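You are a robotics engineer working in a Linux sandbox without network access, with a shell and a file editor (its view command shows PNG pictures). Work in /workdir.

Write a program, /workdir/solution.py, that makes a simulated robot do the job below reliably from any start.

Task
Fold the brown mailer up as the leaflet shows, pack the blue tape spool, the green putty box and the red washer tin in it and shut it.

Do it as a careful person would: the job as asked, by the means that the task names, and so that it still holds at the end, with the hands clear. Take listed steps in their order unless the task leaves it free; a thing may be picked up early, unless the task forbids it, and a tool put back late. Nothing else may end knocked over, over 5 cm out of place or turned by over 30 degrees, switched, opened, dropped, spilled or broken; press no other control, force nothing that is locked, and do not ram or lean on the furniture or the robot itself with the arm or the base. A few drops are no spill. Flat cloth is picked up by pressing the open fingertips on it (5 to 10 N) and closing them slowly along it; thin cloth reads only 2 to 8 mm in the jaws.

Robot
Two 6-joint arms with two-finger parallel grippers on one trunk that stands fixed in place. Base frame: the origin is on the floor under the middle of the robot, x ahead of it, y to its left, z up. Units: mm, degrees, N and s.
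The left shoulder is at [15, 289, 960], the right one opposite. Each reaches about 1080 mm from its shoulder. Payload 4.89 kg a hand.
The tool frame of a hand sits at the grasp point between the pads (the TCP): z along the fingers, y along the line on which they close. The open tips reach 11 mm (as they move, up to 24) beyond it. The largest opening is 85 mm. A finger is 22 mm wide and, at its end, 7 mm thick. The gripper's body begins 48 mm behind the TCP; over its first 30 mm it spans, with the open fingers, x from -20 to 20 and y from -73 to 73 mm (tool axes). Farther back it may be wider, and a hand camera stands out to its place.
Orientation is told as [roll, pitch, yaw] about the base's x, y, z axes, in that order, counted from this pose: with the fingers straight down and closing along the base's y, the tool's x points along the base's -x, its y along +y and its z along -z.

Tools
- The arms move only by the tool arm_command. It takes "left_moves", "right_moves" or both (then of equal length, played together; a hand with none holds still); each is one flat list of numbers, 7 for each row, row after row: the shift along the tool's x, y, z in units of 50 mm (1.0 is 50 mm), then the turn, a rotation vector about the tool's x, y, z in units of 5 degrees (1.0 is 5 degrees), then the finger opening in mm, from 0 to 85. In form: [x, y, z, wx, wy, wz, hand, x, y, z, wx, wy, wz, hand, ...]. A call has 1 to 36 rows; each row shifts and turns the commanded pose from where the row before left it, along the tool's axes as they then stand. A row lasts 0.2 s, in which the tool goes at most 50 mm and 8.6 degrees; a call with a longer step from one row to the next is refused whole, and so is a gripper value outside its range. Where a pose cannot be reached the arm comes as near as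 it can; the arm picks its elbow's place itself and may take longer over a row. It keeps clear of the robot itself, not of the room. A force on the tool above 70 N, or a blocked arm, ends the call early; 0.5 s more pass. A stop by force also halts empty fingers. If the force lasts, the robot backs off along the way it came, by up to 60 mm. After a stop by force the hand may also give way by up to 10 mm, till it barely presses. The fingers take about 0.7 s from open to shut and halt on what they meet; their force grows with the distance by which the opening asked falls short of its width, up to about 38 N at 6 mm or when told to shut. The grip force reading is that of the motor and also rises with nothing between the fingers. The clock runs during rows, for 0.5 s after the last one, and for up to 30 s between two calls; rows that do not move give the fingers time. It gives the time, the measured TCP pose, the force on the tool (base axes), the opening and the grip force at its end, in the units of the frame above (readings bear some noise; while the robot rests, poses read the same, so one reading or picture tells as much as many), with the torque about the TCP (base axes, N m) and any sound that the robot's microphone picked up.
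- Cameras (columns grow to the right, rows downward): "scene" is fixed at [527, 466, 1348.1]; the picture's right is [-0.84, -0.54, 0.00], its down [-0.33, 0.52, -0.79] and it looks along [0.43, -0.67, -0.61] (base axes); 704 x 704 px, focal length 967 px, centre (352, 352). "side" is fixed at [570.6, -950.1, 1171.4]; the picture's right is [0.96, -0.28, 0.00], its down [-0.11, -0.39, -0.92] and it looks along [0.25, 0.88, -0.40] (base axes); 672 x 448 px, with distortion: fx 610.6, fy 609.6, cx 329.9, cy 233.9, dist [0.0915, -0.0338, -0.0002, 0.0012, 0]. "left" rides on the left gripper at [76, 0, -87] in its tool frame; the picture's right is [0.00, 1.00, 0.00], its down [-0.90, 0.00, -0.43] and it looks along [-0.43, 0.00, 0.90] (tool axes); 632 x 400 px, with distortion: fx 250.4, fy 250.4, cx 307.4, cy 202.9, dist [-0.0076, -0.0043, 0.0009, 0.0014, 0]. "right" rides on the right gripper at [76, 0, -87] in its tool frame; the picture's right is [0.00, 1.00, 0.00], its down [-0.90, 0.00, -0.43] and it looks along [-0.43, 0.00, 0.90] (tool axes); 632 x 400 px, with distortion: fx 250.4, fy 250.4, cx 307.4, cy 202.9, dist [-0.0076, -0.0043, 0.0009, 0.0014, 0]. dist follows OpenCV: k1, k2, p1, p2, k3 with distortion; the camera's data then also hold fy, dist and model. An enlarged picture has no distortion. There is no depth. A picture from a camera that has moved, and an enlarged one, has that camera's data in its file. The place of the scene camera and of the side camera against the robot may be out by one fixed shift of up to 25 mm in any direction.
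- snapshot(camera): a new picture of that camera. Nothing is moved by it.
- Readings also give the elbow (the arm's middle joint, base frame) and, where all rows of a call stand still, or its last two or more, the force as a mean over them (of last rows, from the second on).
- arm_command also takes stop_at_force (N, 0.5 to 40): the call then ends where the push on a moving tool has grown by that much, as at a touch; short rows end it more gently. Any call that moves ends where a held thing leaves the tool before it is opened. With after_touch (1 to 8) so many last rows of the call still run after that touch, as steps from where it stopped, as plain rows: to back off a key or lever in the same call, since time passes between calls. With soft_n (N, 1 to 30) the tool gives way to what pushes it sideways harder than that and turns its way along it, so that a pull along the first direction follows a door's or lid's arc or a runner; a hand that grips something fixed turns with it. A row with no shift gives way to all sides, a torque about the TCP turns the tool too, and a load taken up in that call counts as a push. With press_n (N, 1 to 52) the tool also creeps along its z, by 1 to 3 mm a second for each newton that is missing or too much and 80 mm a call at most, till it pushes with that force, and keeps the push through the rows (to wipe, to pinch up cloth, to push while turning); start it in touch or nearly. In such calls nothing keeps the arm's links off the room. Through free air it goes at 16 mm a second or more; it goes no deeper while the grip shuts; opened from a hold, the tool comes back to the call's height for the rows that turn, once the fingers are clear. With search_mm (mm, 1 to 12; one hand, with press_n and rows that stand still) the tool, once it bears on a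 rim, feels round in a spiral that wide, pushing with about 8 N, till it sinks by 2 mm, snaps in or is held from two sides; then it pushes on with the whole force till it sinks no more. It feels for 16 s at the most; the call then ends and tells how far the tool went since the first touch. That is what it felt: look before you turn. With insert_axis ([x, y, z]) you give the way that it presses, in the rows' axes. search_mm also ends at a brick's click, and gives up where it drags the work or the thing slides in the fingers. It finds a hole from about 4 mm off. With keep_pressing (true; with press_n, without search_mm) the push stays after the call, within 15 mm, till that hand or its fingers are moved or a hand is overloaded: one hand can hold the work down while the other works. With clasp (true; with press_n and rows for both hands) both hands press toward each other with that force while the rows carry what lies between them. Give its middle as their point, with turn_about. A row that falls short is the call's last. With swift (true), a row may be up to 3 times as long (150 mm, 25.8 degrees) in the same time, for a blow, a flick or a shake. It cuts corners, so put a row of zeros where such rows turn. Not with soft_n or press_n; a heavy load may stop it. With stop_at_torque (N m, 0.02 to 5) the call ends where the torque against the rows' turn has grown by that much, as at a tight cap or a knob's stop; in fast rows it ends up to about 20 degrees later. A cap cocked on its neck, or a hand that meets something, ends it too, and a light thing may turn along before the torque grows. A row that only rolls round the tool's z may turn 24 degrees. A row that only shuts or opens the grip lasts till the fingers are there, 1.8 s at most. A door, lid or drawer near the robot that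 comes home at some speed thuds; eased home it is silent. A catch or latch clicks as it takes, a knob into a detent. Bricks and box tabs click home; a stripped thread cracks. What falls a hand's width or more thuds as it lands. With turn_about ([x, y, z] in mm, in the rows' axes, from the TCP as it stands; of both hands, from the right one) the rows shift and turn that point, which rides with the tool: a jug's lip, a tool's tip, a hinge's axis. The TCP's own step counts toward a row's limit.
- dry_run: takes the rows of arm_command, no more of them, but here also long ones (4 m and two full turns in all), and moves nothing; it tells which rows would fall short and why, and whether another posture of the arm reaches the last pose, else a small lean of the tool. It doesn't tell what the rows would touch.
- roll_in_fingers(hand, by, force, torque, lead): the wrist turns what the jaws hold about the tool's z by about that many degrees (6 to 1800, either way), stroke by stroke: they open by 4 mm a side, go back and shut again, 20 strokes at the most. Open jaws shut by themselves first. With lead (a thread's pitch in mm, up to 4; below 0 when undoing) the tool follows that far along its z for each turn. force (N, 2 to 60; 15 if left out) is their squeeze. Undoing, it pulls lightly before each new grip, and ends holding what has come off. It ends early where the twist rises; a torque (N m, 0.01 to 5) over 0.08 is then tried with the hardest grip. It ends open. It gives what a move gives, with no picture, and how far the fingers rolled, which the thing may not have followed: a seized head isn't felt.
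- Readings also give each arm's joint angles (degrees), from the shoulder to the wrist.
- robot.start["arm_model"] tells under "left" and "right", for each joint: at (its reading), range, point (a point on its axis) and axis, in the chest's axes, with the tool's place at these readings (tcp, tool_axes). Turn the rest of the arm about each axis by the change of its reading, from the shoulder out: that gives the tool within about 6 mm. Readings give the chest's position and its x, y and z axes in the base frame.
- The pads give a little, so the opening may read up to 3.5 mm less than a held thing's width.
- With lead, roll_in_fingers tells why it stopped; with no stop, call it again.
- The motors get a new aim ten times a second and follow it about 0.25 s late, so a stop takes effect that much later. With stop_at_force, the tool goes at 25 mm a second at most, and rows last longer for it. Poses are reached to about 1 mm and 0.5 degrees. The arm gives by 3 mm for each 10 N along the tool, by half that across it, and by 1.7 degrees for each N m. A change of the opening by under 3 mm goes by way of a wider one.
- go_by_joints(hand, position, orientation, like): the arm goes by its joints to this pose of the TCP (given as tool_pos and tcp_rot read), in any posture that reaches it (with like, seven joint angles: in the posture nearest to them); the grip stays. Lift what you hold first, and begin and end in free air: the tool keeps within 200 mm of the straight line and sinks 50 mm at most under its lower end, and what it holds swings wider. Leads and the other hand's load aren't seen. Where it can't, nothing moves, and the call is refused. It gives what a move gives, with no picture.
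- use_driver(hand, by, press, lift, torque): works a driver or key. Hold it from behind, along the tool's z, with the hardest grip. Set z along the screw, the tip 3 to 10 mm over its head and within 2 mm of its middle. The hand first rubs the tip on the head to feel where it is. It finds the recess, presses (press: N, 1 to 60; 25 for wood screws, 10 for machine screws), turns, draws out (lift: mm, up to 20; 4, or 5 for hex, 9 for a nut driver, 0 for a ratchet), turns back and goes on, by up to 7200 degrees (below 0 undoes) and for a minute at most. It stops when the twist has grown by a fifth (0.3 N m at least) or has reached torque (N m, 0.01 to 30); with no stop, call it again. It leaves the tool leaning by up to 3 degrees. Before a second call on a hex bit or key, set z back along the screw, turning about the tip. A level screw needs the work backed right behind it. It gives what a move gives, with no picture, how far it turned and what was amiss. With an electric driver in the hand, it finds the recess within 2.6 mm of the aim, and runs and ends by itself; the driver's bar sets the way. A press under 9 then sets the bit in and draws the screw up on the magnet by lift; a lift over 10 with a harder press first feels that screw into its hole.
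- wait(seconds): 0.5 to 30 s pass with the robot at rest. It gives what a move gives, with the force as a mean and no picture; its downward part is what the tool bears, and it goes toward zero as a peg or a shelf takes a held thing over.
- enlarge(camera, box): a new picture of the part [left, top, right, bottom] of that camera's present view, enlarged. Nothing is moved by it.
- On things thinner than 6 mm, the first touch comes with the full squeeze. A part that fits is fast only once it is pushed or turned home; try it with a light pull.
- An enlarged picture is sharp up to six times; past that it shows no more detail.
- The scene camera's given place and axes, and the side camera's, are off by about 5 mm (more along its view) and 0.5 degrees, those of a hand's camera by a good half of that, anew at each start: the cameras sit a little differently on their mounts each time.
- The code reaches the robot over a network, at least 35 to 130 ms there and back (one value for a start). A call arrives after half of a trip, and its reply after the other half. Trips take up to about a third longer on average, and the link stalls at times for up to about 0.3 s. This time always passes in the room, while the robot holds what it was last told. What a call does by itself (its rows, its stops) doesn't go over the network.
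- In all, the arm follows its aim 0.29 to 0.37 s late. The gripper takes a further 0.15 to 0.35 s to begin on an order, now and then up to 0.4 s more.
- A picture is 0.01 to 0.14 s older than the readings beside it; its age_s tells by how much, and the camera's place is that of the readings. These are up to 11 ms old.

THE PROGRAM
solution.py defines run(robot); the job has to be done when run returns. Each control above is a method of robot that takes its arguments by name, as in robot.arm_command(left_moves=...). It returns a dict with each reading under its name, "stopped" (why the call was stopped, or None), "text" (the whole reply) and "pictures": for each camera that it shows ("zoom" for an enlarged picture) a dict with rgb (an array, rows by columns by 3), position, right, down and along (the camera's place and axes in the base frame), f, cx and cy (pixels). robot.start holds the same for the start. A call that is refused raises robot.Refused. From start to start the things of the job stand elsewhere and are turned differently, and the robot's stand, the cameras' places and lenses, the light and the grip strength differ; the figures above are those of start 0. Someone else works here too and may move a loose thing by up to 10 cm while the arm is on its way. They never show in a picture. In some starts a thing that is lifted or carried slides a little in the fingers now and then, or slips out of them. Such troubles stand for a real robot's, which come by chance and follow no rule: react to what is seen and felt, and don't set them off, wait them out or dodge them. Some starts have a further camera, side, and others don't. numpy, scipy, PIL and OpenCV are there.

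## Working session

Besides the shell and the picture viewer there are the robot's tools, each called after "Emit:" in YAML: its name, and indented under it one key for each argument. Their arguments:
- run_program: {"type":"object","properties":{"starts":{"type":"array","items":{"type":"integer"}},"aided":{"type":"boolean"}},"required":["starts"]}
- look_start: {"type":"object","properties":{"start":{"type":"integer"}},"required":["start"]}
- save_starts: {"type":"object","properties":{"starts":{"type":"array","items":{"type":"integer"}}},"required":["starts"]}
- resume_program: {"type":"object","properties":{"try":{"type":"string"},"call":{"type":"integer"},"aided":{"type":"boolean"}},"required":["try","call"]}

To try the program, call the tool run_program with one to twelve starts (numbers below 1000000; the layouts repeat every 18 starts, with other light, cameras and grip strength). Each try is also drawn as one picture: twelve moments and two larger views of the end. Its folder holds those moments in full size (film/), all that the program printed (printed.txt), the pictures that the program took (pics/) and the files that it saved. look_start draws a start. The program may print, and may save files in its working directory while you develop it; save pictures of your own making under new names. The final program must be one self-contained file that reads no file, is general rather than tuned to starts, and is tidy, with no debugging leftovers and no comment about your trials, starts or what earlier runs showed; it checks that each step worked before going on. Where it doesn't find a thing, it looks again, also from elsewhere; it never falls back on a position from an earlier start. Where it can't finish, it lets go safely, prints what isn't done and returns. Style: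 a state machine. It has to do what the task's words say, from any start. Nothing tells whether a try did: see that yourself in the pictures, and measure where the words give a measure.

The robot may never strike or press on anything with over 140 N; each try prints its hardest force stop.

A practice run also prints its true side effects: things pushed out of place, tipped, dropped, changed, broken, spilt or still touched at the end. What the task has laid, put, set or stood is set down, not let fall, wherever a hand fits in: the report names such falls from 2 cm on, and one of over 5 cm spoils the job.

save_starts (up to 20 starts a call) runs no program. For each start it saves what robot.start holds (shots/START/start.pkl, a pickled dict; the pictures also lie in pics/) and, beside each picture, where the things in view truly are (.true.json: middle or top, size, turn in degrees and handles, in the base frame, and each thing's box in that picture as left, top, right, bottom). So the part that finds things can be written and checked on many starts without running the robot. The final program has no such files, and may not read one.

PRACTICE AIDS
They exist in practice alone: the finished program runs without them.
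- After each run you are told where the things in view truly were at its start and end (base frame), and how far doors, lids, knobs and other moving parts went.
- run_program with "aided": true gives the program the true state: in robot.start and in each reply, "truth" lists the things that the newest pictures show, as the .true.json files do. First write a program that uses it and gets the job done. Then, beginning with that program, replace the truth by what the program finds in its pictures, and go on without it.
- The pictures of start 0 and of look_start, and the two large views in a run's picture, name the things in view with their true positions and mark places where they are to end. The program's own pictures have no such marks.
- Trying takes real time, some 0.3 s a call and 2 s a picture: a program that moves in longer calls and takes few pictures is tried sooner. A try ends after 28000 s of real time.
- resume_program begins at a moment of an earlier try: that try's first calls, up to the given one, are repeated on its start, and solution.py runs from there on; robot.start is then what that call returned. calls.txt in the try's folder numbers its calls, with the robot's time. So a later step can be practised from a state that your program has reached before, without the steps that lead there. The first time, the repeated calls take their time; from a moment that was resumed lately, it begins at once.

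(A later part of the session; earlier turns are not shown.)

Emit:
run_program:
  starts: [32,36,39,40,41,43,44,46,47,51,52]
  aided: true

```text
start 32: the program ran to its end; ended at 697 s after 333 calls; force stops 0; side effects: none; picture: runs/045_start32/film.png
truly, at the start (base frame, mm): brown mailer middle [746.0, -256.0, 721.0], turned 18.0 degrees; blue tape spool middle [777.0, 155.0, 728.0], turned 142.0 degrees; brown mailer inside top [745.0, -252.0, 723.0], turned 18.0 degrees; green putty box middle [847.0, -404.0, 729.0], turned 173.0 degrees; red washer tin middle [927.0, 39.0, 728.0], turned -141.0 degrees; brown mailer left inner wall middle [569.0, -313.0, 721.0], turned to -0.0 degrees (shut 90.0, open 0.0); brown mailer left wall top middle [599.0, -304.0, 721.0], turned to -0.0 degrees (shut 90.0, open 0.0); brown mailer left outer wall middle [630.0, -294.0, 721.0], turned to -0.0 degrees (shut 90.0, open 0.0); brown mailer left front ear middle [663.0, -369.0, 721.0], turned to -0.0 degrees (shut 90.0, open 0.0); brown mailer left back ear middle [613.0, -213.0, 721.0], turned to 0.0 degrees (shut 90.0, open 0.0); brown mailer tuck flap middle [672.0, -26.0, 721.0], turned to -0.0 degrees (shut 90.0, open 0.0); brown mailer left lid wing middle [597.0, -131.0, 721.0], turned to 0.0 degrees (shut 90.0, open 0.0); brown mailer lid middle [696.0, -100.0, 721.0], turned to -0.0 degrees (shut 90.0, open 0.0); brown mailer front wall middle [772.0, -335.0, 721.0], turned to 0.0 degrees (shut 90.0, open 0.0); brown mailer back wall middle [721.0, -177.0, 721.0], turned to -0.0 degrees (shut 90.0, open 0.0); yellow screen middle [737.0, 355.0, 741.0], turned -90.0 degrees
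truly, at the end (base frame, mm): brown mailer middle [677.0, -158.0, 721.0], turned -90.0 degrees; blue tape spool middle [703.0, -113.0, 731.0], turned 164.0 degrees; brown mailer inside top [681.0, -158.0, 723.0], turned -90.0 degrees; green putty box middle [678.0, -217.0, 732.0], turned -177.0 degrees; red washer tin middle [660.0, -159.0, 731.0], turned -117.0 degrees; brown mailer right wall top middle [677.0, -248.0, 780.0], turned to 89.4 degrees (shut 90.0, open 0.0); brown mailer left wall top middle [676.0, -68.0, 780.0], turned to 82.9 degrees (shut 90.0, open 0.0); brown mailer right outer wall middle [677.0, -252.0, 751.0], turned to 89.5 degrees (shut 90.0, open 0.0); brown mailer left outer wall middle [676.0, -65.0, 751.0], turned to 89.6 degrees (shut 90.0, open 0.0); brown mailer right lid wing middle [677.0, -241.0, 756.0], turned to 88.9 degrees (shut 90.0, open 0.0); brown mailer left lid wing middle [677.0, -76.0, 756.0], turned to 89.3 degrees (shut 90.0, open 0.0); brown mailer right front ear middle [643.0, -248.0, 752.0], turned to 89.4 degrees (shut 90.0, open 0.0); brown mailer left front ear middle [643.0, -68.0, 752.0], turned to 89.4 degrees (shut 90.0, open 0.0); brown mailer left inner wall middle [676.0, -72.0, 752.0], turned to 96.4 degrees (shut 90.0, open 0.0); brown mailer right inner wall middle [677.0, -245.0, 751.0], turned to 89.9 degrees (shut 90.0, open 0.0); brown mailer right back ear middle [706.0, -248.0, 749.0], turned to 89.5 degrees (shut 90.0, open 0.0)
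truly, parts that move: brown mailer left inner wall turns from 90 (shut) to 0 (open) degrees: -0 at the start, -0 to 99.1 on the way, 96.4 at the end; brown mailer left wall top turns from 90 (shut) to 0 (open) degrees: -0 at the start, -0.2 to 99.1 on the way, 82.9 at the end; brown mailer left outer wall turns from 90 (shut) to 0 (open) degrees: -0 at the start, -0 to 90.4 on the way, 89.6 at the end; brown mailer left front ear turns from 90 (shut) to 0 (open) degrees: -0 at the start, -0 to 150 on the way, 89.4 at the end; brown mailer left back ear turns from 90 (shut) to 0 (open) degrees: 0 at the start, -22.5 to 148.2 on the way, 89.5 at the end; brown mailer tuck flap turns from 90 (shut) to 0 (open) degrees: -0 at the start, -1.5 to 115 on the way, 88.2 at the end; brown mailer left lid wing turns from 90 (shut) to 0 (open) degrees: 0 at the start, 0 to 151.8 on the way, 89.3 at the end; brown mailer lid turns from 90 (shut) to 0 (open) degrees: -0 at the start, -0 to 91.2 on the way, 91.2 at the end
The mailer is folded, packed and shut.

start 36: the program ran to its end; ended at 608 s after 321 calls; force stops 0; side effects: none; picture: runs/045_start36/film.png
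truly, at the start (base frame, mm): brown mailer middle [720.0, -198.0, 721.0], turned -85.0 degrees; blue tape spool middle [920.0, 23.0, 728.0], turned -78.0 degrees; brown mailer inside top [724.0, -198.0, 723.0], turned -85.0 degrees; green putty box middle [873.0, -464.0, 729.0], turned 18.0 degrees; red washer tin middle [1035.0, 33.0, 728.0], turned 89.0 degrees; brown mailer right front ear middle [648.0, -319.0, 721.0], turned to -0.0 degrees (shut 90.0, open 0.0); brown mailer front wall middle [638.0, -206.0, 721.0], turned to -0.0 degrees (shut 90.0, open 0.0); brown mailer right wall top middle [733.0, -353.0, 721.0], turned to 0.0 degrees (shut 90.0, open 0.0); brown mailer right outer wall middle [731.0, -320.0, 721.0], turned to -0.0 degrees (shut 90.0, open 0.0); brown mailer right inner wall middle [736.0, -384.0, 721.0], turned to 0.0 degrees (shut 90.0, open 0.0); brown mailer right back ear middle [811.0, -305.0, 721.0], turned to 0.0 degrees (shut 90.0, open 0.0); brown mailer left front ear middle [629.0, -92.0, 721.0], turned to -0.0 degrees (shut 90.0, open 0.0); brown mailer back wall middle [803.0, -191.0, 721.0], turned to -0.0 degrees (shut 90.0, open 0.0); brown mailer left outer wall middle [709.0, -76.0, 721.0], turned to -0.0 degrees (shut 90.0, open 0.0); brown mailer right lid wing middle [893.0, -287.0, 721.0], turned to 0.0 degrees (shut 90.0, open 0.0); brown mailer left wall top middle [707.0, -44.0, 721.0], turned to 0.0 degrees (shut 90.0, open 0.0)
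truly, at the end (base frame, mm): brown mailer middle [679.0, -167.0, 721.0], turned -89.0 degrees; blue tape spool middle [703.0, -121.0, 731.0], turned -52.0 degrees; brown mailer inside top [683.0, -167.0, 723.0], turned -89.0 degrees; green putty box middle [681.0, -222.0, 732.0], turned 0.0 degrees; red washer tin middle [659.0, -166.0, 731.0], turned 147.0 degrees; brown mailer right wall top middle [680.0, -257.0, 780.0], turned to 83.7 degrees (shut 90.0, open 0.0); brown mailer left wall top middle [678.0, -76.0, 780.0], turned to 85.1 degrees (shut 90.0, open 0.0); brown mailer right outer wall middle [680.0, -260.0, 751.0], turned to 89.5 degrees (shut 90.0, open 0.0); brown mailer right lid wing middle [680.0, -248.0, 756.0], turned to 92.1 degrees (shut 90.0, open 0.0); brown mailer left outer wall middle [678.0, -73.0, 751.0], turned to 89.5 degrees (shut 90.0, open 0.0); brown mailer right front ear middle [646.0, -257.0, 752.0], turned to 89.7 degrees (shut 90.0, open 0.0); brown mailer right inner wall middle [680.0, -253.0, 752.0], turned to 95.6 degrees (shut 90.0, open 0.0); brown mailer left lid wing middle [678.0, -84.0, 756.0], turned to 89.6 degrees (shut 90.0, open 0.0); brown mailer left front ear middle [644.0, -77.0, 752.0], turned to 89.7 degrees (shut 90.0, open 0.0); brown mailer left inner wall middle [678.0, -80.0, 752.0], turned to 94.2 degrees (shut 90.0, open 0.0); brown mailer right back ear middle [709.0, -256.0, 749.0], turned to 89.5 degrees (shut 90.0, open 0.0)
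truly, parts that move: brown mailer right front ear turns from 90 (shut) to 0 (open) degrees: -0 at the start, -0 to 156.7 on the way, 89.7 at the end; brown mailer front wall turns from 90 (shut) to 0 (open) degrees: -0 at the start, -0 to 89.7 on the way, 83.2 at the end; brown mailer right wall top turns from 90 (shut) to 0 (open) degrees: 0 at the start, 0 to 90.4 on the way, 83.7 at the end; brown mailer right outer wall turns from 90 (shut) to 0 (open) degrees: -0 at the start, -0 to 90.4 on the way, 89.5 at the end; brown mailer right inner wall turns from 90 (shut) to 0 (open) degrees: 0 at the start, 0 to 109.6 on the way, 95.6 at the end; brown mailer right back ear turns from 90 (shut) to 0 (open) degrees: 0 at the start, -34.6 to 149.8 on the way, 89.5 at the end; brown mailer left front ear turns from 90 (shut) to 0 (open) degrees: -0 at the start, -0 to 151.4 on the way, 89.7 at the end; brown mailer back wall turns from 90 (shut) to 0 (open) degrees: -0 at the start, -0.2 to 150.3 on the way, 91.3 at the end
The mailer is folded, packed and shut.

start 39: the program ran to its end; ended at 185 s after 113 calls; force stops 0; side effects: none; picture: runs/045_start39/film.png
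truly, at the start (base frame, mm): brown mailer middle [719.0, -122.0, 721.0], turned -103.0 degrees; blue tape spool middle [941.0, 37.0, 728.0], turned 142.0 degrees; brown mailer inside top [723.0, -123.0, 723.0], turned -103.0 degrees; green putty box middle [966.0, -466.0, 729.0], turned 42.0 degrees; red washer tin middle [1007.0, -96.0, 728.0], turned -174.0 degrees; brown mailer left front ear middle [666.0, 8.0, 721.0], turned to -0.0 degrees (shut 90.0, open 0.0); brown mailer left inner wall middle [763.0, 60.0, 721.0], turned to 0.0 degrees (shut 90.0, open 0.0); brown mailer left wall top middle [755.0, 29.0, 721.0], turned to 0.0 degrees (shut 90.0, open 0.0); brown mailer left outer wall middle [748.0, -3.0, 721.0], turned to -0.0 degrees (shut 90.0, open 0.0); brown mailer front wall middle [639.0, -103.0, 721.0], turned to -0.0 degrees (shut 90.0, open 0.0); brown mailer left back ear middle [825.0, -30.0, 721.0], turned to 0.0 degrees (shut 90.0, open 0.0); yellow screen middle [787.0, 305.0, 741.0], turned -90.0 degrees; brown mailer right inner wall middle [676.0, -303.0, 721.0], turned to 0.0 degrees (shut 90.0, open 0.0); brown mailer right wall top middle [683.0, -272.0, 721.0], turned to 0.0 degrees (shut 90.0, open 0.0); brown mailer right front ear middle [613.0, -213.0, 721.0], turned to -0.0 degrees (shut 90.0, open 0.0); brown mailer back wall middle [800.0, -141.0, 721.0], turned to -0.0 degrees (shut 90.0, open 0.0)
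truly, at the end (base frame, mm): brown mailer middle [655.0, -143.0, 721.0], turned -90.0 degrees; blue tape spool middle [941.0, 37.0, 728.0], turned 142.0 degrees; brown mailer inside top [659.0, -143.0, 723.0], turned -90.0 degrees; green putty box middle [966.0, -466.0, 729.0], turned 42.0 degrees; red washer tin middle [1007.0, -96.0, 728.0], turned -174.0 degrees; brown mailer right lid wing middle [710.0, -246.0, 833.0], turned to 1.3 degrees (shut 90.0, open 0.0); brown mailer left lid wing middle [711.0, -40.0, 833.0], turned to 0.0 degrees (shut 90.0, open 0.0); brown mailer right inner wall middle [655.0, -329.0, 722.0], turned to 0.2 degrees (shut 90.0, open 0.0); brown mailer left inner wall middle [656.0, 44.0, 722.0], turned to 0.1 degrees (shut 90.0, open 0.0); brown mailer right wall top middle [655.0, -298.0, 722.0], turned to -0.2 degrees (shut 90.0, open 0.0); brown mailer left wall top middle [656.0, 12.0, 722.0], turned to 0.0 degrees (shut 90.0, open 0.0); brown mailer tuck flap middle [710.0, -143.0, 910.0], turned to -0.0 degrees (shut 90.0, open 0.0); brown mailer right front ear middle [574.0, -256.0, 722.0], turned to 0.0 degrees (shut 90.0, open 0.0); brown mailer left front ear middle [574.0, -29.0, 722.0], turned to 0.0 degrees (shut 90.0, open 0.0); brown mailer right outer wall middle [655.0, -265.0, 722.0], turned to 0.1 degrees (shut 90.0, open 0.0); brown mailer right back ear middle [717.0, -256.0, 749.0], turned to -17.5 degrees (shut 90.0, open 0.0)
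truly, parts that move: brown mailer left front ear turns from 90 (shut) to 0 (open) degrees: -0 at the start, -0 to -0 on the way, 0 at the end; brown mailer left inner wall turns from 90 (shut) to 0 (open) degrees: 0 at the start, 0 to 0.1 on the way, 0.1 at the end; brown mailer left wall top turns from 90 (shut) to 0 (open) degrees: 0 at the start, 0 to 0.4 on the way, 0 at the end; brown mailer left outer wall turns from 90 (shut) to 0 (open) degrees: -0 at the start, -0 to 0.8 on the way, 0.1 at the end; brown mailer front wall turns from 90 (shut) to 0 (open) degrees: -0 at the start, -0.1 to 3 on the way, 0.2 at the end; brown mailer left back ear turns from 90 (shut) to 0 (open) degrees: 0 at the start, -22.1 to 0 on the way, -22.1 at the end; brown mailer right inner wall turns from 90 (shut) to 0 (open) degrees: 0 at the start, 0 to 0.3 on the way, 0.2 at the end; brown mailer right wall top turns from 90 (shut) to 0 (open) degrees: 0 at the start, -0.2 to 0 on the way, -0.2 at the end
back_wall: the mailer is not seen where it should be
recover: the mailer is not seen where it should be
recover: the mailer is not seen where it should be
recover: the mailer is not seen where it should be
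recover: the mailer is not seen where it should be
recover: the mailer is not seen where it should be
recover: the mailer is not seen where it should be
recover: the mailer is not seen where it should be
recover: the mailer is not seen where it should be
Not done: the step 'back_wall' and all after it, so the mailer is not shut. Packed: nothing.

start 40: the program ran to its end; ended at 608 s after 287 calls; force stops 0; side effects: none; picture: runs/045_start40/film.png
truly, at the start (base frame, mm): brown mailer middle [705.0, -67.0, 721.0], turned -86.0 degrees; blue tape spool middle [995.0, 132.0, 728.0], turned -52.0 degrees; brown mailer inside top [709.0, -67.0, 723.0], turned -86.0 degrees; green putty box middle [914.0, -307.0, 729.0], turned 158.0 degrees; red washer tin middle [815.0, 152.0, 728.0], turned -103.0 degrees; brown mailer left inner wall middle [690.0, 119.0, 721.0], turned to 0.0 degrees (shut 90.0, open 0.0); brown mailer left wall top middle [693.0, 87.0, 721.0], turned to 0.0 degrees (shut 90.0, open 0.0); brown mailer left front ear middle [615.0, 40.0, 721.0], turned to -0.0 degrees (shut 90.0, open 0.0); brown mailer right inner wall middle [719.0, -253.0, 721.0], turned to 0.0 degrees (shut 90.0, open 0.0); brown mailer left outer wall middle [695.0, 55.0, 721.0], turned to -0.0 degrees (shut 90.0, open 0.0); yellow screen middle [787.0, 405.0, 741.0], turned -90.0 degrees; brown mailer right wall top middle [717.0, -222.0, 721.0], turned to 0.0 degrees (shut 90.0, open 0.0); brown mailer right outer wall middle [714.0, -189.0, 721.0], turned to -0.0 degrees (shut 90.0, open 0.0); brown mailer left back ear middle [777.0, 52.0, 721.0], turned to 0.0 degrees (shut 90.0, open 0.0); yellow screen middle [845.0, 405.0, 741.0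], turned -90.0 degrees; brown mailer right front ear middle [632.0, -187.0, 721.0], turned to -0.0 degrees (shut 90.0, open 0.0)
truly, at the end (base frame, mm): brown mailer middle [682.0, -169.0, 721.0], turned -91.0 degrees; blue tape spool middle [709.0, -125.0, 731.0], turned -36.0 degrees; brown mailer inside top [686.0, -169.0, 723.0], turned -91.0 degrees; green putty box middle [684.0, -226.0, 732.0], turned -180.0 degrees; red washer tin middle [663.0, -169.0, 731.0], turned -84.0 degrees; brown mailer right wall top middle [680.0, -259.0, 780.0], turned to 85.0 degrees (shut 90.0, open 0.0); brown mailer left wall top middle [684.0, -79.0, 780.0], turned to 84.7 degrees (shut 90.0, open 0.0); brown mailer right outer wall middle [679.0, -262.0, 751.0], turned to 89.5 degrees (shut 90.0, open 0.0); brown mailer right lid wing middle [680.0, -251.0, 756.0], turned to 90.1 degrees (shut 90.0, open 0.0); brown mailer left outer wall middle [684.0, -75.0, 751.0], turned to 89.5 degrees (shut 90.0, open 0.0); brown mailer right front ear middle [646.0, -258.0, 752.0], turned to 89.7 degrees (shut 90.0, open 0.0); brown mailer right inner wall middle [680.0, -255.0, 752.0], turned to 94.2 degrees (shut 90.0, open 0.0); brown mailer left front ear middle [650.0, -78.0, 752.0], turned to 89.7 degrees (shut 90.0, open 0.0); brown mailer left lid wing middle [684.0, -87.0, 756.0], turned to 90.4 degrees (shut 90.0, open 0.0); brown mailer left inner wall middle [684.0, -82.0, 752.0], turned to 94.5 degrees (shut 90.0, open 0.0); brown mailer right back ear middle [709.0, -260.0, 749.0], turned to 89.5 degrees (shut 90.0, open 0.0)
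truly, parts that move: brown mailer left inner wall turns from 90 (shut) to 0 (open) degrees: 0 at the start, 0 to 109.5 on the way, 94.5 at the end; brown mailer left wall top turns from 90 (shut) to 0 (open) degrees: 0 at the start, -0.1 to 99.4 on the way, 84.7 at the end; brown mailer left front ear turns from 90 (shut) to 0 (open) degrees: -0 at the start, -0 to 155.1 on the way, 89.7 at the end; brown mailer right inner wall turns from 90 (shut) to 0 (open) degrees: 0 at the start, 0 to 109.4 on the way, 94.2 at the end; brown mailer left outer wall turns from 90 (shut) to 0 (open) degrees: -0 at the start, -0 to 90.4 on the way, 89.5 at the end; brown mailer right wall top turns from 90 (shut) to 0 (open) degrees: 0 at the start, -0.2 to 92.4 on the way, 85 at the end; brown mailer right outer wall turns from 90 (shut) to 0 (open) degrees: -0 at the start, -0 to 90.4 on the way, 89.5 at the end; brown mailer left back ear turns from 90 (shut) to 0 (open) degrees: 0 at the start, -22.1 to 148.5 on the way, 89.5 at the end
The mailer is folded, packed and shut.

start 41: the program ran to its end; ended at 645 s after 319 calls; force stops 0; side effects: none; picture: runs/045_start41/film.png
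truly, at the start (base frame, mm): brown mailer middle [785.0, -57.0, 721.0], turned -108.0 degrees; blue tape spool middle [835.0, 240.0, 728.0], turned 56.0 degrees; brown mailer inside top [789.0, -58.0, 723.0], turned -108.0 degrees; green putty box middle [862.0, -365.0, 729.0], turned 170.0 degrees; red washer tin middle [960.0, 193.0, 728.0], turned 89.0 degrees; brown mailer right inner wall middle [727.0, -234.0, 721.0], turned to 0.0 degrees (shut 90.0, open 0.0); brown mailer right wall top middle [737.0, -204.0, 721.0], turned to 0.0 degrees (shut 90.0, open 0.0); brown mailer right front ear middle [672.0, -139.0, 721.0], turned to -0.0 degrees (shut 90.0, open 0.0); yellow screen middle [787.0, 405.0, 741.0], turned -90.0 degrees; brown mailer right outer wall middle [747.0, -173.0, 721.0], turned to -0.0 degrees (shut 90.0, open 0.0); yellow screen middle [845.0, 405.0, 741.0], turned -90.0 degrees; screen board middle [845.0, 405.0, 729.0], turned -90.0 degrees; brown mailer right back ear middle [827.0, -191.0, 721.0], turned to 0.0 degrees (shut 90.0, open 0.0); yellow screen middle [903.0, 405.0, 741.0], turned -90.0 degrees; brown mailer front wall middle [707.0, -31.0, 721.0], turned to 0.0 degrees (shut 90.0, open 0.0); brown mailer left front ear middle [743.0, 76.0, 721.0], turned to -0.0 degrees (shut 90.0, open 0.0)
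truly, at the end (base frame, mm): brown mailer middle [690.0, -166.0, 721.0], turned -91.0 degrees; blue tape spool middle [717.0, -122.0, 731.0], turned 72.0 degrees; brown mailer inside top [694.0, -166.0, 723.0], turned -91.0 degrees; green putty box middle [694.0, -222.0, 732.0], turned -174.0 degrees; red washer tin middle [674.0, -167.0, 731.0], turned 101.0 degrees; brown mailer left wall top middle [692.0, -76.0, 780.0], turned to 86.6 degrees (shut 90.0, open 0.0); brown mailer right wall top middle [688.0, -257.0, 779.0], turned to 92.6 degrees (shut 90.0, open 0.0); brown mailer right outer wall middle [688.0, -260.0, 751.0], turned to 89.5 degrees (shut 90.0, open 0.0); brown mailer left outer wall middle [692.0, -73.0, 751.0], turned to 89.6 degrees (shut 90.0, open 0.0); brown mailer right lid wing middle [689.0, -249.0, 756.0], turned to 88.9 degrees (shut 90.0, open 0.0); brown mailer right front ear middle [655.0, -256.0, 751.0], turned to 89.4 degrees (shut 90.0, open 0.0); brown mailer left front ear middle [659.0, -75.0, 751.0], turned to 89.4 degrees (shut 90.0, open 0.0); brown mailer left lid wing middle [693.0, -85.0, 756.0], turned to 92.7 degrees (shut 90.0, open 0.0); brown mailer left inner wall middle [692.0, -80.0, 751.0], turned to 93.5 degrees (shut 90.0, open 0.0); brown mailer right inner wall middle [688.0, -253.0, 751.0], turned to 86.7 degrees (shut 90.0, open 0.0); brown mailer right back ear middle [718.0, -257.0, 749.0], turned to 89.5 degrees (shut 90.0, open 0.0)
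truly, parts that move: brown mailer right inner wall turns from 90 (shut) to 0 (open) degrees: 0 at the start, 0 to 110.1 on the way, 86.7 at the end; brown mailer right wall top turns from 90 (shut) to 0 (open) degrees: 0 at the start, -0.2 to 99 on the way, 92.6 at the end; brown mailer right front ear turns from 90 (shut) to 0 (open) degrees: -0 at the start, -0 to 154.3 on the way, 89.4 at the end; brown mailer right outer wall turns from 90 (shut) to 0 (open) degrees: -0 at the start, -0 to 90.4 on the way, 89.5 at the end; brown mailer right back ear turns from 90 (shut) to 0 (open) degrees: 0 at the start, -36.7 to 146.3 on the way, 89.5 at the end; brown mailer front wall turns from 90 (shut) to 0 (open) degrees: 0 at the start, -0.3 to 89.3 on the way, 84.4 at the end; brown mailer left front ear turns from 90 (shut) to 0 (open) degrees: -0 at the start, -0 to 153 on the way, 89.4 at the end; brown mailer left wall top turns from 90 (shut) to 0 (open) degrees: 0 at the start, -0.1 to 99.5 on the way, 86.6 at the end
The mailer is folded, packed and shut.

start 43: the program ran to its end; ended at 618 s after 282 calls; force stops 0; side effects: none; picture: runs/045_start43/film.png
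truly, at the start (base frame, mm): brown mailer middle [696.0, -150.0, 721.0], turned -73.0 degrees; blue tape spool middle [861.0, 174.0, 728.0], turned 157.0 degrees; brown mailer inside top [700.0, -148.0, 723.0], turned -73.0 degrees; green putty box middle [844.0, -326.0, 729.0], turned -89.0 degrees; red washer tin middle [917.0, 66.0, 728.0], turned -37.0 degrees; brown mailer right front ear middle [652.0, -282.0, 721.0], turned to -0.0 degrees (shut 90.0, open 0.0); brown mailer front wall middle [617.0, -174.0, 721.0], turned to 0.0 degrees (shut 90.0, open 0.0); brown mailer right outer wall middle [732.0, -267.0, 721.0], turned to -0.0 degrees (shut 90.0, open 0.0); brown mailer right wall top middle [742.0, -297.0, 721.0], turned to 0.0 degrees (shut 90.0, open 0.0); brown mailer right inner wall middle [751.0, -328.0, 721.0], turned to 0.0 degrees (shut 90.0, open 0.0); red nozzle middle [680.0, 516.0, 731.0], turned -90.0 degrees; brown mailer left front ear middle [584.0, -65.0, 721.0], turned to -0.0 degrees (shut 90.0, open 0.0); brown mailer right back ear middle [808.0, -234.0, 721.0], turned to 0.0 degrees (shut 90.0, open 0.0); brown mailer left outer wall middle [659.0, -33.0, 721.0], turned to -0.0 degrees (shut 90.0, open 0.0); brown mailer back wall middle [775.0, -125.0, 721.0], turned to -0.0 degrees (shut 90.0, open 0.0); flush cap middle [755.0, 500.0, 733.0], turned -90.0 degrees
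truly, at the end (base frame, mm): brown mailer middle [680.0, -166.0, 721.0], turned -90.0 degrees; blue tape spool middle [700.0, -148.0, 731.0], turned 171.0 degrees; brown mailer inside top [684.0, -166.0, 723.0], turned -90.0 degrees; green putty box middle [680.0, -195.0, 732.0], turned -180.0 degrees; red washer tin middle [696.0, -149.0, 747.0], turned -14.0 degrees; brown mailer right wall top middle [680.0, -256.0, 780.0], turned to 81.8 degrees (shut 90.0, open 0.0); brown mailer left wall top middle [680.0, -76.0, 780.0], turned to 84.6 degrees (shut 90.0, open 0.0); brown mailer right outer wall middle [680.0, -260.0, 751.0], turned to 89.6 degrees (shut 90.0, open 0.0); brown mailer right lid wing middle [680.0, -248.0, 756.0], turned to 91.1 degrees (shut 90.0, open 0.0); brown mailer right front ear middle [646.0, -256.0, 752.0], turned to 89.7 degrees (shut 90.0, open 0.0); brown mailer right inner wall middle [680.0, -253.0, 752.0], turned to 97.4 degrees (shut 90.0, open 0.0); brown mailer left outer wall middle [680.0, -73.0, 751.0], turned to 89.5 degrees (shut 90.0, open 0.0); brown mailer left lid wing middle [680.0, -84.0, 756.0], turned to 90.8 degrees (shut 90.0, open 0.0); brown mailer left front ear middle [646.0, -76.0, 752.0], turned to 89.9 degrees (shut 90.0, open 0.0); brown mailer right back ear middle [710.0, -256.0, 749.0], turned to 89.5 degrees (shut 90.0, open 0.0); brown mailer left inner wall middle [680.0, -80.0, 752.0], turned to 94.7 degrees (shut 90.0, open 0.0)
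truly, parts that move: brown mailer right front ear turns from 90 (shut) to 0 (open) degrees: -0 at the start, -0 to 151.7 on the way, 89.7 at the end; brown mailer front wall turns from 90 (shut) to 0 (open) degrees: 0 at the start, -0.7 to 89.7 on the way, 83 at the end; brown mailer right outer wall turns from 90 (shut) to 0 (open) degrees: -0 at the start, -0 to 90.4 on the way, 89.6 at the end; brown mailer right wall top turns from 90 (shut) to 0 (open) degrees: 0 at the start, -0.1 to 90.2 on the way, 81.8 at the end; brown mailer right inner wall turns from 90 (shut) to 0 (open) degrees: 0 at the start, 0 to 109.8 on the way, 97.4 at the end; brown mailer left front ear turns from 90 (shut) to 0 (open) degrees: -0 at the start, -0 to 152.1 on the way, 89.9 at the end; brown mailer right back ear turns from 90 (shut) to 0 (open) degrees: 0 at the start, -34.1 to 153.2 on the way, 89.5 at the end; brown mailer left outer wall turns from 90 (shut) to 0 (open) degrees: -0 at the start, -0 to 90.4 on the way, 89.5 at the end
put_in: the blue tape spool does not go down into the box
The mailer is folded, packed and shut.

start 44: the program ran to its end; ended at 601 s after 286 calls; force stops 0; side effects: none; picture: runs/045_start44/film.png
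truly, at the start (base frame, mm): brown mailer middle [718.0, -131.0, 721.0], turned -71.0 degrees; blue tape spool middle [885.0, 95.0, 728.0], turned 58.0 degrees; brown mailer inside top [722.0, -130.0, 723.0], turned -71.0 degrees; green putty box middle [876.0, -330.0, 729.0], turned -165.0 degrees; red washer tin middle [900.0, 181.0, 728.0], turned 166.0 degrees; brown mailer right front ear middle [677.0, -265.0, 721.0], turned to -0.0 degrees (shut 90.0, open 0.0); brown mailer right wall top middle [768.0, -278.0, 721.0], turned to 0.0 degrees (shut 90.0, open 0.0); brown mailer right outer wall middle [758.0, -247.0, 721.0], turned to -0.0 degrees (shut 90.0, open 0.0); brown mailer right inner wall middle [778.0, -308.0, 721.0], turned to 0.0 degrees (shut 90.0, open 0.0); yellow screen middle [737.0, 405.0, 741.0], turned -90.0 degrees; brown mailer front wall middle [640.0, -158.0, 721.0], turned to 0.0 degrees (shut 90.0, open 0.0); yellow screen middle [795.0, 405.0, 741.0], turned -90.0 degrees; brown mailer right back ear middle [832.0, -212.0, 721.0], turned to 0.0 degrees (shut 90.0, open 0.0); screen board middle [795.0, 405.0, 729.0], turned -90.0 degrees; yellow screen middle [853.0, 405.0, 741.0], turned -90.0 degrees; flush cap middle [755.0, 500.0, 733.0], turned -90.0 degrees
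truly, at the end (base frame, mm): brown mailer middle [671.0, -167.0, 721.0], turned -90.0 degrees; blue tape spool middle [696.0, -124.0, 731.0], turned 74.0 degrees; brown mailer inside top [675.0, -167.0, 723.0], turned -90.0 degrees; green putty box middle [669.0, -223.0, 732.0], turned 180.0 degrees; red washer tin middle [651.0, -167.0, 731.0], turned -179.0 degrees; brown mailer right wall top middle [671.0, -257.0, 780.0], turned to 84.5 degrees (shut 90.0, open 0.0); brown mailer left wall top middle [671.0, -77.0, 780.0], turned to 85.0 degrees (shut 90.0, open 0.0); brown mailer right outer wall middle [671.0, -260.0, 751.0], turned to 89.5 degrees (shut 90.0, open 0.0); brown mailer right lid wing middle [672.0, -249.0, 756.0], turned to 89.1 degrees (shut 90.0, open 0.0); brown mailer left outer wall middle [671.0, -73.0, 751.0], turned to 89.5 degrees (shut 90.0, open 0.0); brown mailer right front ear middle [637.0, -257.0, 752.0], turned to 89.7 degrees (shut 90.0, open 0.0); brown mailer right inner wall middle [671.0, -253.0, 752.0], turned to 94.7 degrees (shut 90.0, open 0.0); brown mailer left lid wing middle [672.0, -84.0, 756.0], turned to 89.3 degrees (shut 90.0, open 0.0); brown mailer left front ear middle [638.0, -77.0, 752.0], turned to 89.8 degrees (shut 90.0, open 0.0); brown mailer left inner wall middle [671.0, -80.0, 752.0], turned to 94.3 degrees (shut 90.0, open 0.0); brown mailer right back ear middle [701.0, -257.0, 749.0], turned to 89.5 degrees (shut 90.0, open 0.0)
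truly, parts that move: brown mailer right front ear turns from 90 (shut) to 0 (open) degrees: -0 at the start, -0 to 153.7 on the way, 89.7 at the end; brown mailer right wall top turns from 90 (shut) to 0 (open) degrees: 0 at the start, -0.1 to 90.2 on the way, 84.5 at the end; brown mailer right outer wall turns from 90 (shut) to 0 (open) degrees: -0 at the start, -0 to 90.4 on the way, 89.5 at the end; brown mailer right inner wall turns from 90 (shut) to 0 (open) degrees: 0 at the start, 0 to 109.9 on the way, 94.7 at the end; brown mailer front wall turns from 90 (shut) to 0 (open) degrees: 0 at the start, 0 to 89.8 on the way, 83.1 at the end; brown mailer right back ear turns from 90 (shut) to 0 (open) degrees: 0 at the start, -34.1 to 150.2 on the way, 89.5 at the end; brown mailer left inner wall turns from 90 (shut) to 0 (open) degrees: 0 at the start, 0 to 108.4 on the way, 94.3 at the end; brown mailer left wall top turns from 90 (shut) to 0 (open) degrees: 0 at the start, -0.1 to 99.3 on the way, 85 at the end
The mailer is folded, packed and shut.

start 46: the program ran to its end; ended at 558 s after 275 calls; force stops 0; side effects: none; picture: runs/045_start46/film.png
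truly, at the start (base frame, mm): brown mailer middle [717.0, -97.0, 721.0], turned -91.0 degrees; blue tape spool middle [913.0, 81.0, 728.0], turned -70.0 degrees; brown mailer inside top [721.0, -97.0, 723.0], turned -91.0 degrees; green putty box middle [876.0, -390.0, 729.0], turned 166.0 degrees; red washer tin middle [888.0, 267.0, 728.0], turned 99.0 degrees; brown mailer right front ear middle [633.0, -209.0, 721.0], turned to -0.0 degrees (shut 90.0, open 0.0); brown mailer right wall top middle [714.0, -252.0, 721.0], turned to 0.0 degrees (shut 90.0, open 0.0); brown mailer right inner wall middle [713.0, -283.0, 721.0], turned to 0.0 degrees (shut 90.0, open 0.0); brown mailer right outer wall middle [714.0, -219.0, 721.0], turned to -0.0 degrees (shut 90.0, open 0.0); brown mailer front wall middle [634.0, -95.0, 721.0], turned to -0.0 degrees (shut 90.0, open 0.0); brown mailer right back ear middle [796.0, -212.0, 721.0], turned to 0.0 degrees (shut 90.0, open 0.0); brown mailer back wall middle [800.0, -99.0, 721.0], turned to -0.0 degrees (shut 90.0, open 0.0); brown mailer left front ear middle [638.0, 18.0, 721.0], turned to -0.0 degrees (shut 90.0, open 0.0); brown mailer left inner wall middle [721.0, 90.0, 721.0], turned to 0.0 degrees (shut 90.0, open 0.0); brown mailer right lid wing middle [880.0, -203.0, 721.0], turned to 0.0 degrees (shut 90.0, open 0.0); brown mailer left outer wall middle [719.0, 26.0, 721.0], turned to -0.0 degrees (shut 90.0, open 0.0)
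truly, at the end (base frame, mm): brown mailer middle [700.0, -159.0, 721.0], turned -89.0 degrees; blue tape spool middle [913.0, 81.0, 728.0], turned -70.0 degrees; brown mailer inside top [704.0, -159.0, 723.0], turned -89.0 degrees; green putty box middle [876.0, -390.0, 729.0], turned 166.0 degrees; red washer tin middle [888.0, 267.0, 728.0], turned 99.0 degrees; brown mailer tuck flap middle [763.0, -158.0, 909.0], turned to 0.0 degrees (shut 90.0, open 0.0); brown mailer left lid wing middle [758.0, -55.0, 832.0], turned to 0.2 degrees (shut 90.0, open 0.0); brown mailer right lid wing middle [760.0, -261.0, 832.0], turned to 0.9 degrees (shut 90.0, open 0.0); brown mailer lid middle [759.0, -158.0, 832.0], turned to 0.3 degrees (shut 90.0, open 0.0); brown mailer left wall top middle [699.0, -68.0, 780.0], turned to 83.6 degrees (shut 90.0, open 0.0); brown mailer right inner wall middle [701.0, -270.0, 778.0], turned to 62.4 degrees (shut 90.0, open 0.0); brown mailer right wall top middle [702.0, -296.0, 763.0], turned to 52.2 degrees (shut 90.0, open 0.0); brown mailer left inner wall middle [699.0, -72.0, 752.0], turned to 95.7 degrees (shut 90.0, open 0.0); brown mailer left outer wall middle [699.0, -65.0, 751.0], turned to 89.5 degrees (shut 90.0, open 0.0); brown mailer left front ear middle [665.0, -69.0, 752.0], turned to 89.4 degrees (shut 90.0, open 0.0); brown mailer left back ear middle [730.0, -68.0, 750.0], turned to 89.4 degrees (shut 90.0, open 0.0)
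truly, parts that move: brown mailer right front ear turns from 90 (shut) to 0 (open) degrees: -0 at the start, -0 to 153 on the way, 89.4 at the end; brown mailer right wall top turns from 90 (shut) to 0 (open) degrees: 0 at the start, -0.1 to 90.5 on the way, 52.2 at the end; brown mailer right inner wall turns from 90 (shut) to 0 (open) degrees: 0 at the start, 0 to 110.3 on the way, 62.4 at the end; brown mailer right outer wall turns from 90 (shut) to 0 (open) degrees: -0 at the start, -0 to 90.4 on the way, 40.4 at the end; brown mailer front wall turns from 90 (shut) to 0 (open) degrees: -0 at the start, -0.6 to 89.3 on the way, 83.1 at the end; brown mailer right back ear turns from 90 (shut) to 0 (open) degrees: 0 at the start, -34.2 to 149.5 on the way, 86.7 at the end; brown mailer back wall turns from 90 (shut) to 0 (open) degrees: -0 at the start, -0.3 to 150.3 on the way, 87.2 at the end; brown mailer left front ear turns from 90 (shut) to 0 (open) degrees: -0 at the start, -0 to 150.9 on the way, 89.4 at the end
right_wall: the side wall's tabs do not click
right_wall: the side wall's tabs do not click
right_wall: the side wall's tabs do not click
Not done: the step 'right_wall' and all after it, so the mailer is not shut. Packed: nothing.

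start 47: the program ran to its end; ended at 577 s after 278 calls; force stops 0; side effects: none; picture: runs/045_start47/film.png
truly, at the start (base frame, mm): brown mailer middle [754.0, -132.0, 721.0], turned -90.0 degrees; blue tape spool middle [941.0, 179.0, 728.0], turned -83.0 degrees; brown mailer inside top [758.0, -132.0, 723.0], turned -90.0 degrees; green putty box middle [895.0, -365.0, 729.0], turned -50.0 degrees; red washer tin middle [926.0, 70.0, 728.0], turned 70.0 degrees; brown mailer right inner wall middle [752.0, -318.0, 721.0], turned to 0.0 degrees (shut 90.0, open 0.0); brown mailer right wall top middle [753.0, -287.0, 721.0], turned to 0.0 degrees (shut 90.0, open 0.0); brown mailer right front ear middle [671.0, -245.0, 721.0], turned to -0.0 degrees (shut 90.0, open 0.0); brown mailer right outer wall middle [753.0, -254.0, 721.0], turned to -0.0 degrees (shut 90.0, open 0.0); brown mailer right back ear middle [835.0, -246.0, 721.0], turned to 0.0 degrees (shut 90.0, open 0.0); yellow screen middle [787.0, 405.0, 741.0], turned -90.0 degrees; yellow screen middle [845.0, 405.0, 741.0], turned -90.0 degrees; brown mailer left inner wall middle [755.0, 55.0, 721.0], turned to 0.0 degrees (shut 90.0, open 0.0); brown mailer front wall middle [671.0, -131.0, 721.0], turned to 0.0 degrees (shut 90.0, open 0.0); screen board middle [845.0, 405.0, 729.0], turned -90.0 degrees; brown mailer left wall top middle [755.0, 23.0, 721.0], turned to 0.0 degrees (shut 90.0, open 0.0)
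truly, at the end (base frame, mm): brown mailer middle [686.0, -167.0, 721.0], turned -90.0 degrees; blue tape spool middle [708.0, -122.0, 731.0], turned -68.0 degrees; brown mailer inside top [690.0, -167.0, 723.0], turned -90.0 degrees; green putty box middle [690.0, -230.0, 732.0], turned 0.0 degrees; red washer tin middle [666.0, -173.0, 731.0], turned 92.0 degrees; brown mailer right wall top middle [687.0, -258.0, 780.0], turned to 83.3 degrees (shut 90.0, open 0.0); brown mailer left wall top middle [686.0, -77.0, 780.0], turned to 83.4 degrees (shut 90.0, open 0.0); brown mailer right outer wall middle [687.0, -261.0, 751.0], turned to 89.5 degrees (shut 90.0, open 0.0); brown mailer right lid wing middle [687.0, -250.0, 756.0], turned to 88.9 degrees (shut 90.0, open 0.0); brown mailer right front ear middle [653.0, -257.0, 752.0], turned to 89.8 degrees (shut 90.0, open 0.0); brown mailer right inner wall middle [687.0, -254.0, 752.0], turned to 95.9 degrees (shut 90.0, open 0.0); brown mailer left outer wall middle [686.0, -74.0, 751.0], turned to 89.5 degrees (shut 90.0, open 0.0); brown mailer left lid wing middle [687.0, -86.0, 756.0], turned to 91.8 degrees (shut 90.0, open 0.0); brown mailer left front ear middle [652.0, -77.0, 752.0], turned to 89.8 degrees (shut 90.0, open 0.0); brown mailer left inner wall middle [686.0, -81.0, 752.0], turned to 95.9 degrees (shut 90.0, open 0.0); brown mailer right back ear middle [716.0, -257.0, 749.0], turned to 89.5 degrees (shut 90.0, open 0.0)
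truly, parts that move: brown mailer right inner wall turns from 90 (shut) to 0 (open) degrees: 0 at the start, 0 to 103.9 on the way, 95.9 at the end; brown mailer right wall top turns from 90 (shut) to 0 (open) degrees: 0 at the start, -0.2 to 90 on the way, 83.3 at the end; brown mailer right front ear turns from 90 (shut) to 0 (open) degrees: -0 at the start, -0 to 154.9 on the way, 89.8 at the end; brown mailer right outer wall turns from 90 (shut) to 0 (open) degrees: -0 at the start, -0 to 90.4 on the way, 89.5 at the end; brown mailer right back ear turns from 90 (shut) to 0 (open) degrees: 0 at the start, -36.2 to 154.6 on the way, 89.5 at the end; brown mailer left inner wall turns from 90 (shut) to 0 (open) degrees: 0 at the start, 0 to 109.1 on the way, 95.9 at the end; brown mailer front wall turns from 90 (shut) to 0 (open) degrees: 0 at the start, -0.1 to 89.4 on the way, 83 at the end; brown mailer left wall top turns from 90 (shut) to 0 (open) degrees: 0 at the start, -0.2 to 99.3 on the way, 83.4 at the end
The mailer is folded, packed and shut.

start 51: the program ran to its end; ended at 611 s after 305 calls; force stops 0; side effects: none; picture: runs/045_start51/film.png
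truly, at the start (base frame, mm): brown mailer middle [753.0, -179.0, 721.0], turned -80.0 degrees; blue tape spool middle [725.0, 163.0, 728.0], turned 71.0 degrees; brown mailer inside top [757.0, -178.0, 723.0], turned -80.0 degrees; green putty box middle [976.0, -334.0, 729.0], turned -50.0 degrees; red washer tin middle [1024.0, 134.0, 728.0], turned -70.0 degrees; brown mailer left inner wall middle [721.0, 5.0, 721.0], turned to 0.0 degrees (shut 90.0, open 0.0); brown mailer right front ear middle [693.0, -305.0, 721.0], turned to -0.0 degrees (shut 90.0, open 0.0); brown mailer left wall top middle [726.0, -26.0, 721.0], turned to 0.0 degrees (shut 90.0, open 0.0); brown mailer right outer wall middle [775.0, -299.0, 721.0], turned to -0.0 degrees (shut 90.0, open 0.0); brown mailer right wall top middle [781.0, -331.0, 721.0], turned to 0.0 degrees (shut 90.0, open 0.0); brown mailer left front ear middle [653.0, -81.0, 721.0], turned to -0.0 degrees (shut 90.0, open 0.0); brown mailer front wall middle [672.0, -193.0, 721.0], turned to 0.0 degrees (shut 90.0, open 0.0); brown mailer right inner wall middle [786.0, -363.0, 721.0], turned to 0.0 degrees (shut 90.0, open 0.0); brown mailer left outer wall middle [732.0, -58.0, 721.0], turned to -0.0 degrees (shut 90.0, open 0.0); brown mailer right back ear middle [854.0, -276.0, 721.0], turned to 0.0 degrees (shut 90.0, open 0.0); brown mailer back wall middle [835.0, -164.0, 721.0], turned to -0.0 degrees (shut 90.0, open 0.0)
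truly, at the end (base frame, mm): brown mailer middle [680.0, -168.0, 721.0], turned -90.0 degrees; blue tape spool middle [706.0, -122.0, 731.0], turned 92.0 degrees; brown mailer inside top [684.0, -168.0, 723.0], turned -90.0 degrees; green putty box middle [680.0, -226.0, 732.0], turned 1.0 degrees; red washer tin middle [661.0, -167.0, 731.0], turned -53.0 degrees; brown mailer left wall top middle [680.0, -78.0, 780.0], turned to 84.2 degrees (shut 90.0, open 0.0); brown mailer right wall top middle [680.0, -258.0, 780.0], turned to 86.1 degrees (shut 90.0, open 0.0); brown mailer left outer wall middle [680.0, -74.0, 751.0], turned to 89.5 degrees (shut 90.0, open 0.0); brown mailer right outer wall middle [680.0, -262.0, 751.0], turned to 89.5 degrees (shut 90.0, open 0.0); brown mailer left lid wing middle [681.0, -87.0, 756.0], turned to 92.5 degrees (shut 90.0, open 0.0); brown mailer right lid wing middle [681.0, -250.0, 756.0], turned to 90.4 degrees (shut 90.0, open 0.0); brown mailer left front ear middle [646.0, -78.0, 752.0], turned to 89.4 degrees (shut 90.0, open 0.0); brown mailer left inner wall middle [680.0, -82.0, 752.0], turned to 95.1 degrees (shut 90.0, open 0.0); brown mailer right front ear middle [647.0, -258.0, 752.0], turned to 89.7 degrees (shut 90.0, open 0.0); brown mailer right inner wall middle [680.0, -254.0, 751.0], turned to 93.2 degrees (shut 90.0, open 0.0); brown mailer left back ear middle [710.0, -78.0, 749.0], turned to 89.5 degrees (shut 90.0, open 0.0)
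truly, parts that move: brown mailer left inner wall turns from 90 (shut) to 0 (open) degrees: 0 at the start, 0 to 109.3 on the way, 95.1 at the end; brown mailer right front ear turns from 90 (shut) to 0 (open) degrees: -0 at the start, -0 to 156.7 on the way, 89.7 at the end; brown mailer left wall top turns from 90 (shut) to 0 (open) degrees: 0 at the start, -0.2 to 99.3 on the way, 84.2 at the end; brown mailer right outer wall turns from 90 (shut) to 0 (open) degrees: -0 at the start, -0 to 90.5 on the way, 89.5 at the end; brown mailer right wall top turns from 90 (shut) to 0 (open) degrees: 0 at the start, -0.1 to 90 on the way, 86.1 at the end; brown mailer left front ear turns from 90 (shut) to 0 (open) degrees: -0 at the start, -0 to 153.4 on the way, 89.4 at the end; brown mailer front wall turns from 90 (shut) to 0 (open) degrees: 0 at the start, -0.5 to 89.3 on the way, 83.2 at the end; brown mailer right inner wall turns from 90 (shut) to 0 (open) degrees: 0 at the start, 0 to 104 on the way, 93.2 at the end
The mailer is folded, packed and shut.

start 52: the program ran to its end; ended at 608 s after 304 calls; force stops 0; side effects: none; picture: runs/045_start52/film.png
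truly, at the start (base frame, mm): brown mailer middle [755.0, -100.0, 721.0], turned -92.0 degrees; blue tape spool middle [899.0, 216.0, 728.0], turned -74.0 degrees; brown mailer inside top [759.0, -100.0, 723.0], turned -92.0 degrees; green putty box middle [960.0, -399.0, 729.0], turned 78.0 degrees; red washer tin middle [1042.0, 51.0, 728.0], turned -102.0 degrees; brown mailer left inner wall middle [760.0, 86.0, 721.0], turned to 0.0 degrees (shut 90.0, open 0.0); brown mailer left wall top middle [760.0, 55.0, 721.0], turned to 0.0 degrees (shut 90.0, open 0.0); yellow screen middle [837.0, 355.0, 741.0], turned -90.0 degrees; brown mailer left front ear middle [677.0, 16.0, 721.0], turned to -0.0 degrees (shut 90.0, open 0.0); brown mailer left outer wall middle [759.0, 22.0, 721.0], turned to -0.0 degrees (shut 90.0, open 0.0); yellow screen middle [895.0, 355.0, 741.0], turned -90.0 degrees; brown mailer right inner wall middle [750.0, -287.0, 721.0], turned to 0.0 degrees (shut 90.0, open 0.0); brown mailer right front ear middle [670.0, -211.0, 721.0], turned to -0.0 degrees (shut 90.0, open 0.0); brown mailer right wall top middle [751.0, -255.0, 721.0], turned to 0.0 degrees (shut 90.0, open 0.0); screen board middle [895.0, 355.0, 729.0], turned -90.0 degrees; brown mailer left back ear middle [840.0, 11.0, 721.0], turned to 0.0 degrees (shut 90.0, open 0.0)
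truly, at the end (base frame, mm): brown mailer middle [728.0, -164.0, 721.0], turned -90.0 degrees; blue tape spool middle [754.0, -119.0, 731.0], turned -61.0 degrees; brown mailer inside top [732.0, -164.0, 723.0], turned -90.0 degrees; green putty box middle [728.0, -223.0, 732.0], turned 1.0 degrees; red washer tin middle [710.0, -166.0, 731.0], turned -81.0 degrees; brown mailer right wall top middle [727.0, -255.0, 780.0], turned to 87.6 degrees (shut 90.0, open 0.0); brown mailer left wall top middle [728.0, -74.0, 780.0], turned to 86.9 degrees (shut 90.0, open 0.0); brown mailer right outer wall middle [727.0, -258.0, 751.0], turned to 89.5 degrees (shut 90.0, open 0.0); brown mailer left outer wall middle [728.0, -71.0, 751.0], turned to 89.5 degrees (shut 90.0, open 0.0); brown mailer right lid wing middle [728.0, -246.0, 756.0], turned to 90.7 degrees (shut 90.0, open 0.0); brown mailer right front ear middle [693.0, -254.0, 752.0], turned to 89.6 degrees (shut 90.0, open 0.0); brown mailer left lid wing middle [729.0, -83.0, 756.0], turned to 90.6 degrees (shut 90.0, open 0.0); brown mailer right inner wall middle [727.0, -251.0, 751.0], turned to 91.7 degrees (shut 90.0, open 0.0); brown mailer left front ear middle [695.0, -74.0, 752.0], turned to 89.4 degrees (shut 90.0, open 0.0); brown mailer left inner wall middle [728.0, -78.0, 751.0], turned to 92.3 degrees (shut 90.0, open 0.0); brown mailer right back ear middle [757.0, -255.0, 749.0], turned to 89.5 degrees (shut 90.0, open 0.0)
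truly, parts that move: brown mailer left inner wall turns from 90 (shut) to 0 (open) degrees: 0 at the start, 0 to 104.1 on the way, 92.3 at the end; brown mailer left wall top turns from 90 (shut) to 0 (open) degrees: 0 at the start, 0 to 99.3 on the way, 86.9 at the end; brown mailer left front ear turns from 90 (shut) to 0 (open) degrees: -0 at the start, -0 to 154.8 on the way, 89.4 at the end; brown mailer left outer wall turns from 90 (shut) to 0 (open) degrees: -0 at the start, -0 to 90.4 on the way, 89.5 at the end; brown mailer right inner wall turns from 90 (shut) to 0 (open) degrees: 0 at the start, 0 to 101.7 on the way, 91.7 at the end; brown mailer right front ear turns from 90 (shut) to 0 (open) degrees: -0 at the start, -0 to 156.7 on the way, 89.6 at the end; brown mailer right wall top turns from 90 (shut) to 0 (open) degrees: 0 at the start, -0.2 to 93 on the way, 87.6 at the end; brown mailer left back ear turns from 90 (shut) to 0 (open) degrees: 0 at the start, -22.8 to 150.1 on the way, 89.5 at the end
The mailer is folded, packed and shut.
```

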